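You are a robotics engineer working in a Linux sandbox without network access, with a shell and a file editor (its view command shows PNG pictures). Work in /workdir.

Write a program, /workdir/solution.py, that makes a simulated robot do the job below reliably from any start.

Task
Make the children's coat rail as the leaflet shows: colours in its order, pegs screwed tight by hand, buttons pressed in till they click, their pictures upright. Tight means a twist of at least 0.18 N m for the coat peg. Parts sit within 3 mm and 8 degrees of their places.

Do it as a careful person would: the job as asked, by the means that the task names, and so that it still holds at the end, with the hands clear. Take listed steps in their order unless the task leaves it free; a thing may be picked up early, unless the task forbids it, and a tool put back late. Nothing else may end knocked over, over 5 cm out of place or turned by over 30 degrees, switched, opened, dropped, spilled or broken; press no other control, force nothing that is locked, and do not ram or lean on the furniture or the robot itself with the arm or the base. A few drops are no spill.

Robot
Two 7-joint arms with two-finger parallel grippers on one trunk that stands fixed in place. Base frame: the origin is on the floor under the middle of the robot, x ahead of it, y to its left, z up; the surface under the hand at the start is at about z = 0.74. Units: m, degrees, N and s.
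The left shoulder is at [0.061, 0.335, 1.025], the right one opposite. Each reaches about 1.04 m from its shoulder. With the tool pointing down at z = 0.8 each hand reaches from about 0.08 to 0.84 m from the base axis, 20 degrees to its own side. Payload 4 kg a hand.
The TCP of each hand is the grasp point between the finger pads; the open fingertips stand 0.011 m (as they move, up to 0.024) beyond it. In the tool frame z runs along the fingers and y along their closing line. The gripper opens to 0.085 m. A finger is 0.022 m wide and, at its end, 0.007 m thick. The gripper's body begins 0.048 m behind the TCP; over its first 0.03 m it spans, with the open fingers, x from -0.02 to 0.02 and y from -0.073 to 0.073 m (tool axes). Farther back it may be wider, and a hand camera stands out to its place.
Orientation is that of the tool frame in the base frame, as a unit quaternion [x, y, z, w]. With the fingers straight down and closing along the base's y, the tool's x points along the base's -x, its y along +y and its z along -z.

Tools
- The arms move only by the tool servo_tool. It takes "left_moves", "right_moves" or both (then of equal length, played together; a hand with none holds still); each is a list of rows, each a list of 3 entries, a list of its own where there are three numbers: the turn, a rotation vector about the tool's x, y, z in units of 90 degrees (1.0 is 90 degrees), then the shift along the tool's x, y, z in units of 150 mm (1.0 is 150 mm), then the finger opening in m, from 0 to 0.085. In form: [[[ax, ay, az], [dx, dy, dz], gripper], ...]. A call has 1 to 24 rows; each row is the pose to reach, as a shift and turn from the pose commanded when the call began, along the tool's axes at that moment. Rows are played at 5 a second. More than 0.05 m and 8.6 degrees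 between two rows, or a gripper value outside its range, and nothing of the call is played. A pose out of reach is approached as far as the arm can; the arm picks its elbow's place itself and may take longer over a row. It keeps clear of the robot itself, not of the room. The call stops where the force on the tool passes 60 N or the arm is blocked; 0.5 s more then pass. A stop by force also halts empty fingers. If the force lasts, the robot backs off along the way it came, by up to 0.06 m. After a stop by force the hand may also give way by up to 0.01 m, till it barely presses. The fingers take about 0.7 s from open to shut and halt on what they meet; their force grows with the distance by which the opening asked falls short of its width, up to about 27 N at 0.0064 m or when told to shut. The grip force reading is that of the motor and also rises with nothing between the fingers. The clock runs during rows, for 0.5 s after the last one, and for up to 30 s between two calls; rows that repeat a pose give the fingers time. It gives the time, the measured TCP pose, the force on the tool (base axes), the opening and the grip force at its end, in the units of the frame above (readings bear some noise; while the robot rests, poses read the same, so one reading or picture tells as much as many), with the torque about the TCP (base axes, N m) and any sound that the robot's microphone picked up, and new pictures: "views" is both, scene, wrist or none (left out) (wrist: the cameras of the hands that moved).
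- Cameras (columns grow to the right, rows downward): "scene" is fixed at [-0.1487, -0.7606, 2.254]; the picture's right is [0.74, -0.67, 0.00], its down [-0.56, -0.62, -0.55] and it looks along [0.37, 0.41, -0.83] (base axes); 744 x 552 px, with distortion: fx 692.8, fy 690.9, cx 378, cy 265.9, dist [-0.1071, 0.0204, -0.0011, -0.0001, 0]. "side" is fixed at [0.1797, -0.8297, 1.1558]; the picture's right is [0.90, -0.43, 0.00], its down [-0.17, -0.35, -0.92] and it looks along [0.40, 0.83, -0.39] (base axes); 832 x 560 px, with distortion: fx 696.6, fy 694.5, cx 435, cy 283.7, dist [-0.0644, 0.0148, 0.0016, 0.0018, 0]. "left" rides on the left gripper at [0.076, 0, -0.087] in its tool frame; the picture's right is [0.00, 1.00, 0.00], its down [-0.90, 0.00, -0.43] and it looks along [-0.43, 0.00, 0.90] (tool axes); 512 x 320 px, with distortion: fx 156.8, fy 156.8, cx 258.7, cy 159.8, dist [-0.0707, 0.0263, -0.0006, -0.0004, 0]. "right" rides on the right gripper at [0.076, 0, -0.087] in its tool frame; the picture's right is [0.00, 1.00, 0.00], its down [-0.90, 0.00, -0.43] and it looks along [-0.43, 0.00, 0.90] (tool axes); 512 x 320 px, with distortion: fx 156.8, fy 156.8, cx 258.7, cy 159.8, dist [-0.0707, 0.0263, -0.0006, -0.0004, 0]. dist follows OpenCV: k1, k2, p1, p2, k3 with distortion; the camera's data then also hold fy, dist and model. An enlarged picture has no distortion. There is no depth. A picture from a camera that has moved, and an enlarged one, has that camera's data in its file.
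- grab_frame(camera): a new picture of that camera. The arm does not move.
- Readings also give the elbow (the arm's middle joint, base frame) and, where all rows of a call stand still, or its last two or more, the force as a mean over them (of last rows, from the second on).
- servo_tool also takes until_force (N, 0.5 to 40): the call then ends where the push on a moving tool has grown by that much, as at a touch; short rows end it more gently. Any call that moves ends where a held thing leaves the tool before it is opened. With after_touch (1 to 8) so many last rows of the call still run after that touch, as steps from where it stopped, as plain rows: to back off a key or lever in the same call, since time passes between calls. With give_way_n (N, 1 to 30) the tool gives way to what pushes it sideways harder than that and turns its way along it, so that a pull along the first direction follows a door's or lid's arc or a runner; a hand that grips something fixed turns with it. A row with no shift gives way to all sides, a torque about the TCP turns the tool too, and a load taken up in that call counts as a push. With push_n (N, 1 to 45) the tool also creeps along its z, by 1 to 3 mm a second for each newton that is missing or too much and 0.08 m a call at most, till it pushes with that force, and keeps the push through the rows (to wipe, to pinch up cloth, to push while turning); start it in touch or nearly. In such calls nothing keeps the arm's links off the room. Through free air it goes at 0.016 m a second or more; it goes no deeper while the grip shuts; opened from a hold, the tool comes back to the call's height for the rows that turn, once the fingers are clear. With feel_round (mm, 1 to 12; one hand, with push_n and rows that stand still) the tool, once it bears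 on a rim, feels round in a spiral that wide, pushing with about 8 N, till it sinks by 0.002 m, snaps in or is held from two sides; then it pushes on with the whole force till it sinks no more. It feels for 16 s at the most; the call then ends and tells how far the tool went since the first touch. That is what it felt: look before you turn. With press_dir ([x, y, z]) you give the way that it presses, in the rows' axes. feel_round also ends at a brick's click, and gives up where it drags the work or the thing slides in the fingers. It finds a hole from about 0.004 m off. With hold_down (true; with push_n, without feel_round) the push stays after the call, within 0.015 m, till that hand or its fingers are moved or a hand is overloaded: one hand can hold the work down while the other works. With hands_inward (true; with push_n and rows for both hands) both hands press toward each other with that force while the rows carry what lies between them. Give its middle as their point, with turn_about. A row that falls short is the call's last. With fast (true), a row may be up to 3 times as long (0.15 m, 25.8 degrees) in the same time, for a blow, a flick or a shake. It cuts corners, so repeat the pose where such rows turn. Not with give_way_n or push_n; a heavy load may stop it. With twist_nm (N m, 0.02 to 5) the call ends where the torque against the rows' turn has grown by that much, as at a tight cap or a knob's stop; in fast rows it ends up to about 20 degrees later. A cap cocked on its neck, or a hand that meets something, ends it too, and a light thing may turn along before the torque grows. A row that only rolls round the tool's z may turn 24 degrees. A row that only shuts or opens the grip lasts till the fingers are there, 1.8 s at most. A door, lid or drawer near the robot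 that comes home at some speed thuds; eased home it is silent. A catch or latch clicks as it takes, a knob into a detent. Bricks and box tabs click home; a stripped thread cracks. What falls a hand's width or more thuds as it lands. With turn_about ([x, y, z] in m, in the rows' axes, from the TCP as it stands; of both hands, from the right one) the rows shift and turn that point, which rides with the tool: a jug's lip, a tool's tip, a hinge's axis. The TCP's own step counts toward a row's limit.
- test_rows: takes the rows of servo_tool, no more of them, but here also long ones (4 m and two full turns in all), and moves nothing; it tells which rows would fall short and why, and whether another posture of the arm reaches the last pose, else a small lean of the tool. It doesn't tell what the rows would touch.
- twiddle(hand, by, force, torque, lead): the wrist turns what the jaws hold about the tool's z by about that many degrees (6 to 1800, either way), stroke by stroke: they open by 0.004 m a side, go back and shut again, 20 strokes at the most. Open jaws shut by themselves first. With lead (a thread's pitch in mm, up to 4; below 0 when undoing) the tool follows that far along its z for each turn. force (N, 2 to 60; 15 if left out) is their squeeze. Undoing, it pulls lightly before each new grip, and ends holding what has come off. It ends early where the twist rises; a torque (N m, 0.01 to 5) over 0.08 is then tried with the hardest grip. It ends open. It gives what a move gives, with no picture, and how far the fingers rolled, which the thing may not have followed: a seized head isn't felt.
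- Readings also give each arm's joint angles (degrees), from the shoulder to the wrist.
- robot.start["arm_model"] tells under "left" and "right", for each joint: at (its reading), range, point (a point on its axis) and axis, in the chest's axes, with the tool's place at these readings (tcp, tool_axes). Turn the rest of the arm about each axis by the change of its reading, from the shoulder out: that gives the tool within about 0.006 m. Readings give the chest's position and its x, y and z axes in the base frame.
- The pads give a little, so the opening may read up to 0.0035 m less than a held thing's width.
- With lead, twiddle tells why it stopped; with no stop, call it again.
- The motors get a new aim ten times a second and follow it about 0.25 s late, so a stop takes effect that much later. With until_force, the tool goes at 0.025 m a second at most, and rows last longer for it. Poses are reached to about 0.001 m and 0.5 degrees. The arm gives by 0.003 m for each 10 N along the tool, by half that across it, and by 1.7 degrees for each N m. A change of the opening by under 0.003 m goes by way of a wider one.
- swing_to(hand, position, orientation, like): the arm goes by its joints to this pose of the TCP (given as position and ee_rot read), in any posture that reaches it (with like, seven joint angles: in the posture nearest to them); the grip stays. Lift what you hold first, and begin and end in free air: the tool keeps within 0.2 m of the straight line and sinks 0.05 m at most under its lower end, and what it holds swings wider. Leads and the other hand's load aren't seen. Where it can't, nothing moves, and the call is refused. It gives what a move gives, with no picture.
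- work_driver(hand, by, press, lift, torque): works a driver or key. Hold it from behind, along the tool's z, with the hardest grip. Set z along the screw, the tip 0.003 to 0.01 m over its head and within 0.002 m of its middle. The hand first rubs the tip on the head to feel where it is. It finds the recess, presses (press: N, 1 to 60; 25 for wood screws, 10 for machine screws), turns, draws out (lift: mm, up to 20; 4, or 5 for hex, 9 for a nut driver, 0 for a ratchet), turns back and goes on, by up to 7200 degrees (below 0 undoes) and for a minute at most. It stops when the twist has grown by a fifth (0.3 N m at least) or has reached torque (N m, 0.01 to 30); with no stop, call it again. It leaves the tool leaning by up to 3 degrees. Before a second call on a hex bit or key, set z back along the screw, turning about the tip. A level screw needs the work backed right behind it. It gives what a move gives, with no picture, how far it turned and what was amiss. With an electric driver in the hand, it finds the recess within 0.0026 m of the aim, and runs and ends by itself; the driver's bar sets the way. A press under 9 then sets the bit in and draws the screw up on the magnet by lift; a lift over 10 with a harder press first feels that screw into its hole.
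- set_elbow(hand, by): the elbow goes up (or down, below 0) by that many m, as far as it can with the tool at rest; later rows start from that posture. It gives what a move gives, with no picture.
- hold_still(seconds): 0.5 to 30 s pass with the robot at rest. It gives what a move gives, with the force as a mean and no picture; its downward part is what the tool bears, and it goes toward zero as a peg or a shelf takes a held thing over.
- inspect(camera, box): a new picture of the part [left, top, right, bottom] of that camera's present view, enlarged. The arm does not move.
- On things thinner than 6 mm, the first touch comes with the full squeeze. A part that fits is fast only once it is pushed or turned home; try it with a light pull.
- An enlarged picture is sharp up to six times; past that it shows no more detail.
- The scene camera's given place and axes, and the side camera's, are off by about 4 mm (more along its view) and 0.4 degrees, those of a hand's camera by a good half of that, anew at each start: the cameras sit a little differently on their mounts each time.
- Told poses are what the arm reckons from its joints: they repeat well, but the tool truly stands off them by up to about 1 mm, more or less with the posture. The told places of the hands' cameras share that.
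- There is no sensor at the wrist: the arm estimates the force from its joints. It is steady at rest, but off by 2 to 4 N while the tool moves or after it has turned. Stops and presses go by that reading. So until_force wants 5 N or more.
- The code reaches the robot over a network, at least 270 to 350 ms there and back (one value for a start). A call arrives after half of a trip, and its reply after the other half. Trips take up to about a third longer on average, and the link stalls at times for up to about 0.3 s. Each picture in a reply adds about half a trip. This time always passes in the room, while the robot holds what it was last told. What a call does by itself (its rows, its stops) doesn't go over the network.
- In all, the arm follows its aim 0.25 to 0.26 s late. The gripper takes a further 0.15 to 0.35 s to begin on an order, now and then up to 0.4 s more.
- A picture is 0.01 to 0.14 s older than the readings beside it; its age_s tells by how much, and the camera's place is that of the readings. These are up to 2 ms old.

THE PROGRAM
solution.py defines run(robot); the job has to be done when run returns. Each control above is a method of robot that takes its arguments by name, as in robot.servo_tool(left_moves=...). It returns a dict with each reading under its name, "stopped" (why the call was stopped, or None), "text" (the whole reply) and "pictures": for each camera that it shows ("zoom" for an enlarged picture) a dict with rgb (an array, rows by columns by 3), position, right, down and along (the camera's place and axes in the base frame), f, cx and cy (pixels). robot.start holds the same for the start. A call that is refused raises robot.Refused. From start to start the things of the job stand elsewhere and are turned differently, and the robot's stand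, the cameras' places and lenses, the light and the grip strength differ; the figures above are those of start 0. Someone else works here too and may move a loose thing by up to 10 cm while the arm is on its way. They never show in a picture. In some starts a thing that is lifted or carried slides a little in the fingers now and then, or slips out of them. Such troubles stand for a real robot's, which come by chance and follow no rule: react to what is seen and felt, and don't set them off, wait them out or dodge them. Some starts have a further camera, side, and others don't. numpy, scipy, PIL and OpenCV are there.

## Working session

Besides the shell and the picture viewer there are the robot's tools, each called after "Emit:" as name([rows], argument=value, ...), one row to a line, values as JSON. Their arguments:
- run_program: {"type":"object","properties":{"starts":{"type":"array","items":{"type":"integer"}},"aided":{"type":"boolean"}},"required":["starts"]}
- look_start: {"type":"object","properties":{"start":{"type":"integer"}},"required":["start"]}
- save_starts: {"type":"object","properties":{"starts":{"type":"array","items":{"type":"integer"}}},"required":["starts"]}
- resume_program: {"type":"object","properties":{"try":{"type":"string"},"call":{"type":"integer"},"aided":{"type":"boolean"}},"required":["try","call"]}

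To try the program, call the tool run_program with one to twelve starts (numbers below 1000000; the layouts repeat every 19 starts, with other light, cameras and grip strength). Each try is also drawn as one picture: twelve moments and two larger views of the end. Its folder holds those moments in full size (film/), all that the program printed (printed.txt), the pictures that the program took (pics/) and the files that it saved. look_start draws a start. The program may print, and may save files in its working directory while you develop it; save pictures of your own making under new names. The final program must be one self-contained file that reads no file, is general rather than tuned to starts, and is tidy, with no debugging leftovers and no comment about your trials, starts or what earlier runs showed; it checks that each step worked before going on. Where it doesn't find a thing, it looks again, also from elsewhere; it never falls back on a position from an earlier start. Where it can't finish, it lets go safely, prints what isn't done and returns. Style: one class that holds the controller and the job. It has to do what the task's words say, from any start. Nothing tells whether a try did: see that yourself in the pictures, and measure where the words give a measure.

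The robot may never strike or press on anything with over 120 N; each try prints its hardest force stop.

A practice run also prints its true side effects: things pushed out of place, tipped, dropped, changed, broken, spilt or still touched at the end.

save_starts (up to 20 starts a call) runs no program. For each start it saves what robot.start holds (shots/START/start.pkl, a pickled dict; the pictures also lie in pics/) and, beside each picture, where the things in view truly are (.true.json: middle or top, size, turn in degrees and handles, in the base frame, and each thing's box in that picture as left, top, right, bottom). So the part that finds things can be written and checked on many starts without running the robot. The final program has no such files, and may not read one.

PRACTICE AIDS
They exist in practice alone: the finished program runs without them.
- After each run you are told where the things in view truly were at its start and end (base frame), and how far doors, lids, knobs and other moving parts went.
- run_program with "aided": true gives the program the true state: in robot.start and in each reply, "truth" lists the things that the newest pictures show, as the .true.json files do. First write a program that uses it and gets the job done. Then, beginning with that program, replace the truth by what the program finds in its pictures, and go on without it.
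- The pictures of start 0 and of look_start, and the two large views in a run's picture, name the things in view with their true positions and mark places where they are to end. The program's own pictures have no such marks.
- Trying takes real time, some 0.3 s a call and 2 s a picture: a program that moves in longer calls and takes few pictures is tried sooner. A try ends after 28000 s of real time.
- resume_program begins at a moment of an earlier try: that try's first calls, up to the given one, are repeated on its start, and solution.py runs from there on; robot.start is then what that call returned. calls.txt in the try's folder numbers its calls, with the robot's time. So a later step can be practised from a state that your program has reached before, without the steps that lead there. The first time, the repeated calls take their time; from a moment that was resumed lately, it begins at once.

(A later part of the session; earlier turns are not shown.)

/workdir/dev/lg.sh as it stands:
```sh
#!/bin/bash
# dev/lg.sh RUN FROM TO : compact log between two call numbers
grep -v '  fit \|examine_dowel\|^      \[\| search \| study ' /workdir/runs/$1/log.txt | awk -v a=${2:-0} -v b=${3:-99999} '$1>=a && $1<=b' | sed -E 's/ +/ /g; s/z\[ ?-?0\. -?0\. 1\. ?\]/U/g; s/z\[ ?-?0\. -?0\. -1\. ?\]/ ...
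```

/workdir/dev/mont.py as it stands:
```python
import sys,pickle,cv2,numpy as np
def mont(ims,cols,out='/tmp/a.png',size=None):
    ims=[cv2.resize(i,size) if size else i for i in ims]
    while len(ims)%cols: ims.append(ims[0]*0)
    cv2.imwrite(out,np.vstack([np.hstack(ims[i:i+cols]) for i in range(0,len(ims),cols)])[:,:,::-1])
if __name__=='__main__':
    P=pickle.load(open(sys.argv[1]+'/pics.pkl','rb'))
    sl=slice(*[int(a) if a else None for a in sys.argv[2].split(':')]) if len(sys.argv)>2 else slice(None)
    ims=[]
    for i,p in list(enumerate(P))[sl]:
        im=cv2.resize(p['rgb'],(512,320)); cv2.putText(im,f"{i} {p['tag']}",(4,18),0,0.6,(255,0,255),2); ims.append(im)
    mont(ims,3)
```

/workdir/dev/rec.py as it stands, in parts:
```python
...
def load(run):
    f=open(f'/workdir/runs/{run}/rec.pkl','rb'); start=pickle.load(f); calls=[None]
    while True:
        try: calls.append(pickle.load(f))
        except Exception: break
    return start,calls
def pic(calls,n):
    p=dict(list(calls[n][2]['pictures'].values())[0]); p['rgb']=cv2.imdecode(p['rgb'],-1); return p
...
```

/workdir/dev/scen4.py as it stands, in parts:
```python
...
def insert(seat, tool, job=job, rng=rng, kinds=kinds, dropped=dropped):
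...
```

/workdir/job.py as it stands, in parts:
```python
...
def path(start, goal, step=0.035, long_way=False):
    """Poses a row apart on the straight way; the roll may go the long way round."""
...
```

```bash
cd /workdir; cp job.py solution.py; for s in 21 24 26 31; do echo "=== $s"; grep -n "DROPPED\|TRUTH\|RAISED" runs/021_start$s/log.txt | grep -v "test drop" | cut -c1-230 | tail -22; done
```

```text
=== 21
465: 464   725.2 DROPPED None peg [0.4943 0.1677 0.901 ]
471: 470   728.1 TRUTH [0.418 0.063 0.754] tilt 85 [0.742 0.168 0.779] tilt 0 [ 0.685 -0.073  0.779] tilt 0 [ 0.729 -0.126  0.779] tilt 0 [ 0.786 -0.206  0.769] tilt 0
612: 588  1074.8 DROPPED None peg [0.5818 0.0828 0.8964]
632: 597  1076.9 TRUTH [0.592 0.088 0.795] tilt 0 [0.54  0.211 0.804] tilt 0 [ 0.685 -0.073  0.779] tilt 0 [ 0.729 -0.126  0.779] tilt 0 [ 0.786 -0.206  0.769] tilt 0
677: 635  1290.2 DROPPED None peg [ 0.622  -0.0675  0.9084]
695: 643  1292.4 TRUTH [0.54  0.123 0.804] tilt 0 [0.54  0.211 0.804] tilt 0 [ 0.633 -0.106  0.764] tilt 86 [ 0.729 -0.126  0.779] tilt 0 [ 0.786 -0.206  0.769] tilt 0
758: 676  1371.8 mount RAISED found no way to grasp it
841: 721  1564.8 mount RAISED found no way to grasp it
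894: 742  1607.9 mount RAISED found no way to grasp it
947: 763  1651.2 mount RAISED found no way to grasp it
1001: 785  1691.8 mount RAISED found no way to grasp it
=== 24
215: 246   354.2 close_in RAISED it is not where it was
216: 246   354.2 mount RAISED it is not where it was
469: 477   742.6 DROPPED None peg [0.6736 0.2718 0.9079]
484: 484   744.3 TRUTH [0.724 0.284 0.764] tilt 85 [0.769 0.19  0.779] tilt 0 [ 0.704 -0.032  0.779] tilt 0 [ 0.728 -0.122  0.779] tilt 0 [ 0.743 -0.175  0.779] tilt 0
587: 579  1080.8 DROPPED None peg [0.5486 0.1587 0.9076]
600: 587  1083.9 TRUTH [0.59  0.211 0.804] tilt 0 [0.541 0.172 0.779] tilt 0 [ 0.704 -0.032  0.779] tilt 0 [ 0.728 -0.122  0.779] tilt 0 [ 0.743 -0.175  0.779] tilt 0
663: 643  1328.4 DROPPED None peg [0.5752 0.0164 0.9091]
684: 652  1331.5 TRUTH [0.59  0.211 0.804] tilt 0 [0.59  0.123 0.804] tilt 0 [0.575 0.077 0.78 ] tilt 85 [ 0.728 -0.122  0.779] tilt 0 [ 0.743 -0.175  0.779] tilt 0
884: 777  1693.1 mount RAISED found no way to grasp it
934: 798  1737.0 mount RAISED found no way to grasp it
984: 819  1780.8 mount RAISED found no way to grasp it
1034: 840  1826.8 mount RAISED found no way to grasp it
1084: 861  1873.2 mount RAISED found no way to grasp it
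1134: 882  1919.0 mount RAISED found no way to grasp it
1184: 903  1964.7 mount RAISED found no way to grasp it
=== 26
443: 455   695.1 DROPPED None peg [0.5145 0.2851 0.9001]
455: 461   698.4 TRUTH [0.331 0.431 0.754] tilt 85 [0.656 0.078 0.779] tilt 0 [ 0.658 -0.043  0.779] tilt 0 [ 0.653 -0.087  0.779] tilt 0 [ 0.757 -0.115  0.779] tilt 0
498: 495   885.7 close_in RAISED it is not where it was
499: 495   885.7 mount RAISED it is not where it was
531: 522   953.5 search RAISED the hand did not get through: it fell short
532: 522   953.5 mount RAISED the hand did not get through: it fell short
580: 555  1037.8 search RAISED the hand did not get through: stopped in row 3 (left hand): 
581: 555  1037.8 mount RAISED the hand did not get through: stopped in row 3 (left hand): 
623: 586  1126.0 search RAISED the hand did not get through: it fell short
624: 586  1126.0 mount RAISED the hand did not get through: it fell short
627: 587  1129.5 search RAISED the hand did not get through: it fell short
628: 587  1129.5 mount RAISED the hand did not get through: it fell short
669: 617  1202.0 search RAISED the hand did not get through: it fell short
670: 617  1202.0 mount RAISED the hand did not get through: it fell short
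793: 708  1461.0 DROPPED None peg [ 0.5197 -0.1346  0.9014]
820: 719  1464.3 TRUTH [0.331 0.431 0.754] tilt 85 [0.54  0.211 0.804] tilt 0 [ 0.383 -0.226  0.754] tilt 85 [ 0.653 -0.087  0.779] tilt 0 [ 0.757 -0.115  0.779] tilt 0
1180: 959  2239.0 DROPPED None peg [ 0.583  -0.2316  0.8961]
1210: 971  2240.9 TRUTH [0.331 0.431 0.754] tilt 85 [0.54  0.211 0.804] tilt 0 [ 0.383 -0.226  0.754] tilt 85 [ 0.54  -0.053  0.804] tilt 0 [ 0.508 -0.459  0.754] tilt 86
=== 31
110: 155   218.5 mount RAISED it has slipped out of the fingers
115: 162   222.4 TRUTH [0.463 0.072 0.749] tilt 180
351: 373   560.0 close_in RAISED it is not where it was
352: 373   560.0 mount RAISED it is not where it was
567: 576   908.2 DROPPED None peg [0.5998 0.2957 0.9047]
591: 586   910.1 TRUTH [0.642 0.269 0.774] tilt 62 [0.73  0.113 0.779] tilt 0 [ 0.734 -0.003  0.779] tilt 0 [ 0.745 -0.126  0.779] tilt 0 [ 0.79  -0.217  0.779] tilt 0
676: 661  1176.0 DROPPED None peg [0.562  0.1976 0.8986]
695: 671  1177.6 TRUTH [0.589 0.211 0.804] tilt 0 [0.57  0.177 0.795] tilt 0 [ 0.734 -0.003  0.779] tilt 0 [ 0.745 -0.126  0.779] tilt 0 [ 0.79  -0.217  0.779] tilt 0
760: 730  1419.5 DROPPED None peg [ 0.671  -0.0003  0.9076]
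771: 737  1421.3 TRUTH [0.59  0.211 0.804] tilt 0 [0.59  0.123 0.804] tilt 0 [0.717 0.011 0.764] tilt 85 [ 0.745 -0.126  0.779] tilt 0 [ 0.79  -0.217  0.779] tilt 0
874: 833  1727.3 DROPPED None peg [ 0.6753 -0.045   0.9016]
901: 844  1729.2 TRUTH [0.589 0.211 0.804] tilt 0 [0.589 0.123 0.804] tilt 0 [ 0.589 -0.053  0.804] tilt 0 [0.687 0.014 0.764] tilt 86 [ 0.79  -0.217  0.779] tilt 0
951: 866  1807.9 mount RAISED found no way to grasp it
1001: 887  1856.4 mount RAISED found no way to grasp it
1051: 908  1904.0 mount RAISED found no way to grasp it
```

```bash
cd /workdir; W=190 dev/lg.sh 021_start21 635 676 | head -50; echo; echo ==== 26; W=200 dev/lg.sh 021_start26 455 590 | head -90
```

```text
 635 1290.2 DROPPED None peg [ 0.622 -0.0675 0.9084]
 635 1290.2 mount RAISED test drop
 638 1292.4 examine right (peg) None [ 0.624 -0.102 0.7801] -> [None peg <[ 629.5 -107.6 764.4] z[ 0.07 -0.99 0.08] b3.8>?]
 639 1292.4 examine right (peg) None [ 0.524 -0.172 0.7801] -> None
 641 1292.4 examine right (peg) None [0.766 0.222 0.7541] -> None
 642 1292.4 examine right (peg) None [0.872 0.342 0.7541] -> None
 643 1292.4 examine right (peg) None [0.766 0.12 0.7541] -> None
 643 1292.4 recover right -> None cpu19.7
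 643 1292.4 TRUTH [0.54 0.123 0.804] tilt 0 [0.54 0.211 0.804] tilt 0 [ 0.633 -0.106 0.764] tilt 86 [ 0.729 -0.126 0.779] tilt 0 [ 0.786 -0.206 0.769] tilt 0
 643 1292.4 === MOUNT peg 3
 645 1315.8 examine right (peg) None [ 0.6295 -0.1076 0.7644] . -> [None peg <[ 629.4 -107.2 764.1] z[ 0.07 -0.99 0.07] b4.0>]
 645 1315.8 plan_pick right . <[536.2 -54.1 803.5] U b0.2> rec -> None
 647 1317.8 examine right (peg) None [ 0.6294 -0.1072 0.7641] . -> [None peg <[ 629.5 -106.9 764.1] z[ 0.07 -0.99 0.07] b4.1>]
 647 1317.8 plan_pick right . <[536.2 -54.1 803.5] U b0.2> rec -> None
 647 1317.8 plan_pick right [None peg <[ 726.1 -126.7 779.5] U b-0.0>] None rec -> {hand=right tool=<[ 722.4 -126.7 814.8] z[ 0.21 -0. -0.98] b180.0> direct=False cost=11.3656 manner=rec}
 647 1317.8 plan_pick right [None peg <[ 726.1 -126.7 779.5] U b-0.0>] None rec -> {hand=right tool=<[ 722.4 -126.7 814.8] z[ 0.21 -0. -0.98] b180.0> direct=False cost=11.3656 manner=rec}
 650 1321.5 examine right (peg) None [ 0.628 -0.122 0.7795] -> [None peg <[ 629.4 -107.5 764.4] z[ 0.07 -0.99 0.08] b4.0>]
 651 1321.5 examine right (peg) None [ 0.7261 -0.1267 0.7795] . -> [None peg <[ 726.1 -127. 779.5] U b-0.0>]
 653 1325.4 examine right (peg) None [ 0.7261 -0.127 0.7795] . -> [None peg <[ 726.1 -127. 779.5] U b-0.0>]
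 653 1325.4 close_in right . {hand=right tool=<[ 722.4 -126.7 814.8] z[ 0.21 -0. -0.98] b180.0> direct=False cost=11.3656 manner=rec} -> True
 654 1328.7 approach right <[ 717. -127. 840.2] z[ 0.21 -0. -0.98] b180.0> <[ 722.4 -127. 814.8] z[ 0.21 -0. -0.98] b180.0> -> False <[ 722.9 -127.5 814.7] z[ 0.21 -0. -0.98] b179.8> (0.9000
 655 1330.7 close_on right . <[ 726.1 -127. 779.5] U b-0.0> <[ 722.4 -127. 814.8] z[ 0.21 -0. -0.98] b180.0> -> None <[ 722.9 -127.3 815.2] z[ 0.21 0. -0.98] b179.8> 0.0296 [ 0.4 -2.9 0. ] [
 657 1332.3 measure_grip right -> None <[ 3.8 -0.1 36.4] z[-0.21 0. -0.98] b179.8>
 661 1339.0 measure_grip right -> None <[ 4. -0. 36.] z[-0.2 0. -0.98] b179.8>
 662 1343.2 approach right <[381.7 4.2 803.6] z[ 0.15 -0.15 -0.98] b134.8> -> False <[381.5 4.2 804.9] z[ 0.15 -0.15 -0.98] b134.8> (-0.4000,-2.3000,2.0000)
 664 1346.2 set_down right -> None
 664 1346.2 make_way right . <[536.2 -54.1 803.5] U b0.2> -> None cpu1.6
 664 1346.2 plan_pick right . <[536.2 -54.1 803.5] U b0.2> rec -> None
 664 1346.2 plan_pick right . <[536.2 -54.1 803.5] U b0.2> rec -> None
 666 1349.3 examine right (peg) None [ 0.6294 -0.1075 0.7644] . -> [None peg <[ 629.7 -106.9 764.1] z[ 0.07 -0.99 0.07] b4.2>]
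 666 1349.3 plan_pick right . <[536.2 -54.1 803.5] U b0.2> rec -> None
 666 1349.3 plan_pick right . <[536.2 -54.1 803.5] U b0.2> rec -> None
 667 1353.7 rest right -> None [-16. -1. -2. 121. -0. 60. 148.]
 668 1353.7 * swing_to None None [-15. -1. -2. 121. 0. 60. 148.] [ 0.3201 -0.3897 0.9797] 0.0851
 669 1355.0 * swing_to None None [-41. 0. -28. 120. 0. 60. 148.] [0.321 0.3896 0.9795] 0.0851
 669 1357.1 make_way left . <[536.2 -54.1 803.5] U b0.2> -> None
 669 1357.1 rest left -> None [-41. 0. -28. 120. 0. 60. 148.]
 671 1360.9 examine right (peg) None [ 0.6297 -0.1069 0.7641] . -> [None peg <[ 629.8 -107.1 764.1] z[ 0.07 -0.99 0.07] b4.1>]
 671 1360.9 plan_pick right . <[536.2 -54.1 803.5] U b0.2> rec -> None
 671 1360.9 plan_pick right . <[536.2 -54.1 803.5] U b0.2> rec -> None
 673 1364.2 examine right (peg) None [ 0.6298 -0.1071 0.7641] . -> [None peg <[ 629.9 -106.9 764.1] z[ 0.07 -0.99 0.07] b4.3>]
 673 1364.2 plan_pick right . <[536.2 -54.1 803.5] U b0.2> rec -> None
 673 1364.2 plan_pick right . <[536.2 -54.1 803.5] U b0.2> rec -> None
 674 1368.7 rest right -> None [-17. 0. -4. 120. -0. 60. 148.]
 675 1368.7 * swing_to None None [-18. -0. -4. 120. 0. 61. 148.] [ 0.3202 -0.3896 0.9801] 0.0851
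 676 1369.9 * swing_to None None [-41. -0. -28. 120. 0. 60. 148.] [0.3207 0.3898 0.9795] 0.0851
 676 1371.8 make_way left . <[536.2 -54.1 803.5] U b0.2> -> None
 676 1371.8 mount RAISED found no way to grasp it
 676 1371.8 recover left -> None
 676 1371.8 === MOUNT peg 3

==== 26
 455 695.1 DROPPED None peg [0.5145 0.2851 0.9001]
 455 695.1 mount RAISED test drop
 459 698.4 examine left (peg) None [0.604 0.442 0.7693] -> None
 460 698.4 examine left (peg) None [0.532 0.25 0.7801] -> None
 461 698.4 examine left (peg) None [0.602 0.432 0.7793] -> None
 461 698.4 recover left -> None cpu23.5
 461 698.4 TRUTH [0.331 0.431 0.754] tilt 85 [0.656 0.078 0.779] tilt 0 [ 0.658 -0.043 0.779] tilt 0 [ 0.653 -0.087 0.779] tilt 0 [ 0.757 -0.115 0.779] tilt 0
 461 698.4 === MOUNT peg 0
 461 698.4 plan_pick left . <[539.9 212. 803.5] U b0.0> rec -> {hand=left tool=<[656.6 80.5 815.2] D b-135.0> direct=True cost=0.5192 manner=rec}
 464 727.4 examine left (peg) None [0.652 0.072 0.7795] -> [None peg <[656.7 79.4 779.5] U b-0.0>]
 466 727.4 examine left (peg) None [0.6567 0.0794 0.7795] . -> [None peg <[656.8 79.4 779.5] U b-0.0>]
 468 731.4 examine left (peg) None [0.6568 0.0794 0.7795] . -> [None peg <[656.7 79.2 779.5] U b-0.0>]
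 468 731.4 close_in left . {hand=left tool=<[656.6 80.5 815.2] D b-135.0> direct=True cost=0.5192 manner=rec} -> True
 469 734.4 approach left <[656.7 79.2 841.2] D b-135.0> <[656.7 79.2 815.2] D b-135.0> -> False <[656.9 79.2 814.8] D b-135.1> (0.6000,-0.3000,0.3000)
 470 736.8 close_on left . <[656.7 79.2 779.5] U b-0.0> <[656.7 79.2 815.2] D b-135.0> -> None <[657.1 79. 815.4] D b-135.1> 0.0295 [ 0.6 -0.8 1. ] [-1. 0. -1.6] [ 24. 58. 3. 55. -3. 67. 114.]
 472 738.4 measure_grip left -> None <[-0.1 0.1 36.1] D b-135.1>
 476 743.5 measure_seat left peg <[539.9 212. 803.5] U b0.0> -> <[540.4 212.1 803.5] U b0.0>
 477 743.5 measure_grip left -> None <[-0.4 0.1 36.6] D b-135.1>
 479 746.4 measure_grip left -> None <[-0.4 0.1 36.7] D b-135.1>
 479 746.4 line_up left . <[540.4 212.1 803.5] U b0.0> <[539.9 211.8 839.6] D b-135.0> -> <[540.2 211.7 840.2] D b-135.0> <[541.3 211.7 850.5] D b-135.0>
 480 746.4 * servo_tool touch None None [ 16. 37. 3. 93. -3. 49. 124.] [0.5397 0.211 0.8447] 0.0295
 480 749.5 approach left <[540.2 211.7 850.2] D b-135.0> <[540.2 211.7 837.2] D b-135.0> -> True <[540.1 211.7 845.1] D b-135.0> (1.2000,0.4000,0.1000)
 480 749.5 enter left . <[540.2 211.7 840.2] D b-135.0> -> True <[540.1 211.7 845.1] D b-135.0>
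 481 749.5 * twiddle None 800.0000 [-14. 49. -50. 92. 42. 60. 167.] [0.5402 0.2105 0.8421] 0.0445
 482 809.7 * twiddle he twist at the wrist rose to the torque asked for None 631.0000 [ 1. 40. -21. 92. 17. 51. 59.] [0.5399 0.2104 0.841 ] 0.0447
 482 875.8 screw left -> True
 485 878.9 check_seated left . <[540.4 212.1 803.5] U b0.0> -> None
 485 878.9 mount left peg 0 -> None cpu1.7
 485 878.9 === MOUNT peg 1
 485 878.9 plan_pick left . <[539.9 124. 803.5] U b0.0> rec -> {hand=left tool=<[665.8 8.1 815.2] D b-120.0> direct=True cost=1.1298 manner=rec}
 489 882.2 examine left (peg) None [0.6658 0.0081 0.7795] . -> None
 495 885.7 close_in RAISED it is not where it was
 495 885.7 mount RAISED it is not where it was
 495 885.7 recover left -> None
 495 885.7 === MOUNT peg 1
 496 885.7 * servo_tool None None [ 28. 68. -24. 1. 23. 110. 92.] [0.6635 0.0074 0.9847] 0.0447
 497 891.3 * swing_to tside); the commanded pose is now the measured one None None [ 24. 63. -23. 12. 22. 106. 96.] [0.6699 0.039 0.9949] 0.0447
 497 893.5 rest left -> None [ 24. 63. -23. 12. 22. 106. 96.]
 504 900.0 examine right (peg) None [0.512 0.128 0.7795] -> None
 505 900.0 examine right (peg) None [0.512 0.046 0.7795] -> None
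 506 900.0 examine right (peg) None [0.512 0.034 0.7955] -> None
 507 900.0 examine right (peg) None [0.512 0.12 0.7795] -> None
 514 912.7 examine right (peg) None [ 0.186 -0.366 0.7693] -> None
 516 912.7 examine right (peg) None [0.494 0.202 0.7953] -> None
 519 934.2 examine right (peg) None [ 0.534 -0.02 0.7801] -> None
 521 934.2 examine right (peg) None [ 0.534 -0.02 0.7801] -> None
 522 934.2 * servo_tool None None [ 26. 42. -10. 66. 11. 68. 133.] [ 0.5883 -0.0333 0.9422] 0.0848
 522 953.5 mount RAISED the hand did not get through: it fell short
 522 953.5 recover right -> None
 522 953.5 === MOUNT peg 1
 529 960.6 examine right (peg) None [0.512 0.128 0.7795] -> None
 530 960.6 examine right (peg) None [0.512 0.046 0.7795] -> None
 531 960.6 examine right (peg) None [0.512 0.034 0.7955] -> None
 532 960.6 examine right (peg) None [0.512 0.098 0.7955] -> None
 536 973.2 rest right -> None [-12. -0. 2. 121. -0. 59. 149.]
 537 973.2 * servo_tool None None [ 26. 67. -22. 1. 22. 112. 98.] [0.6694 0.0415 0.9984] 0.0447
 538 976.0 * swing_to tside); the commanded pose is now the measured one None None [ 24. 66. -18. 5. 18. 111. 100.] [0.6698 0.0497 0.9998] 0.0447
 538 977.7 rest left -> None [ 24. 66. -18. 5. 18. 111. 100.]
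 541 980.9 examine right (peg) None [ 0.18 -0.374 0.7541] -> None
 543 980.9 examine right (peg) None [0.494 0.202 0.7953] -> None
 544 980.9 examine right (peg) None [0.568 0.48 0.7541] -> None
 545 980.9 examine right (peg) None [0.33 0.382 0.7693] -> None
 548 1009.8 examine right (peg) None [ 0.534 -0.02 0.7801] -> None
 549 1009.8 examine right (peg) None [ 0.652 -0.064 0.7641] -> None
 550 1009.8 examine right (peg) None [ 0.534 -0.084 0.7801] -> None
 552 1009.8 examine right (peg) None [ 0.534 -0.02 0.7801] -> None
 553 1009.8 examine right (peg) None [ 0.644 -0.062 0.7793] -> None
 555 1009.8 * servo_tool r arm); the commanded pose is now the measured one None None [ 21. 43. -19. 65. 17. 70. 130.] [ 0.5851 -0.0344 0.9423] 0.0848
 555 1037.8 mount RAISED the hand did not get through: stopped in row 3 (left hand): 
 555 1037.8 recover right -> None
 555 1037.8 === MOUNT peg 1
 562 1045.0 examine right (peg) None [0.512 0.126 0.7795] -> None
 563 1045.0 examine right (peg) None [0.512 0.046 0.7795] -> None
 564 1045.0 examine right (peg) None [0.512 0.034 0.7955] -> None
 565 1045.0 examine right (peg) None [ 0.516 -0.178 0.7795] -> None
 569 1058.5 rest right -> None [-23. -0. -9. 120. -0. 60. 149.]
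 570 1058.5 * servo_tool None None [ 25. 67. -18. 1. 19. 113. 100.] [0.6712 0.0537 0.9999] 0.0447
 571 1061.9 * swing_to locked; the commanded pose is now the measured one None None [ 24. 65. -15. 5. 16. 111. 101.] [0.6725 0.0611 1.0001] 0.0447
 571 1063.7 rest left -> None [ 24. 65. -15. 5. 16. 111. 101.]
 574 1066.9 examine right (peg) None [ 0.18 -0.374 0.7541] -> None
 576 1066.9 examine right (peg) None [0.498 0.21 0.7801] -> None
 577 1066.9 examine right (peg) None [0.568 0.482 0.7541] -> None
 578 1066.9 examine right (peg) None [0.33 0.384 0.7693] -> None
 579 1066.9 * set_elbow None None [ 30. 21. -19. 94. 7. 66. 120.] [ 0.3734 -0.0357 0.9792] 0.0848
 582 1097.1 examine right (peg) None [ 0.534 -0.02 0.7801] -> None
 583 1097.1 examine right (peg) None [ 0.642 -0.062 0.7793] -> None
 585 1097.1 examine right (peg) None [ 0.534 -0.02 0.7801] -> None
 586 1097.1 * servo_tool None None [ 22. 44. -14. 65. 17. 62. 132.] [ 0.6369 -0.0369 0.9337] 0.0848
 586 1126.0 mount RAISED the hand did not get through: it fell short
 586 1126.0 recover right -> None
```

```bash
cd /workdir; python3 - <<'EOF'
import sys; sys.path.insert(0,'dev')
from rec import *
ims=[]
for run,a,b in (('021_start21',636,660),('021_start24',644,680),('021_start31',834,850),('021_start26',456,500)):
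    s,c=load(run); ns=[n for n in range(a,b) if c[n][0]=='inspect']
    ns=[ns[int(i)] for i in np.linspace(0,len(ns)-1,8)]
    for n in ns:
        im=cv2.resize(pic(c,n)['rgb'],(448,280)); cv2.putText(im,run[-2:]+' '+str(n),(4,18),0,0.6,(255,0,255),2); ims.append(im)
mont(ims,4,'/workdir/dev/sheet.png')
EOF
```

```text
(no output)
```

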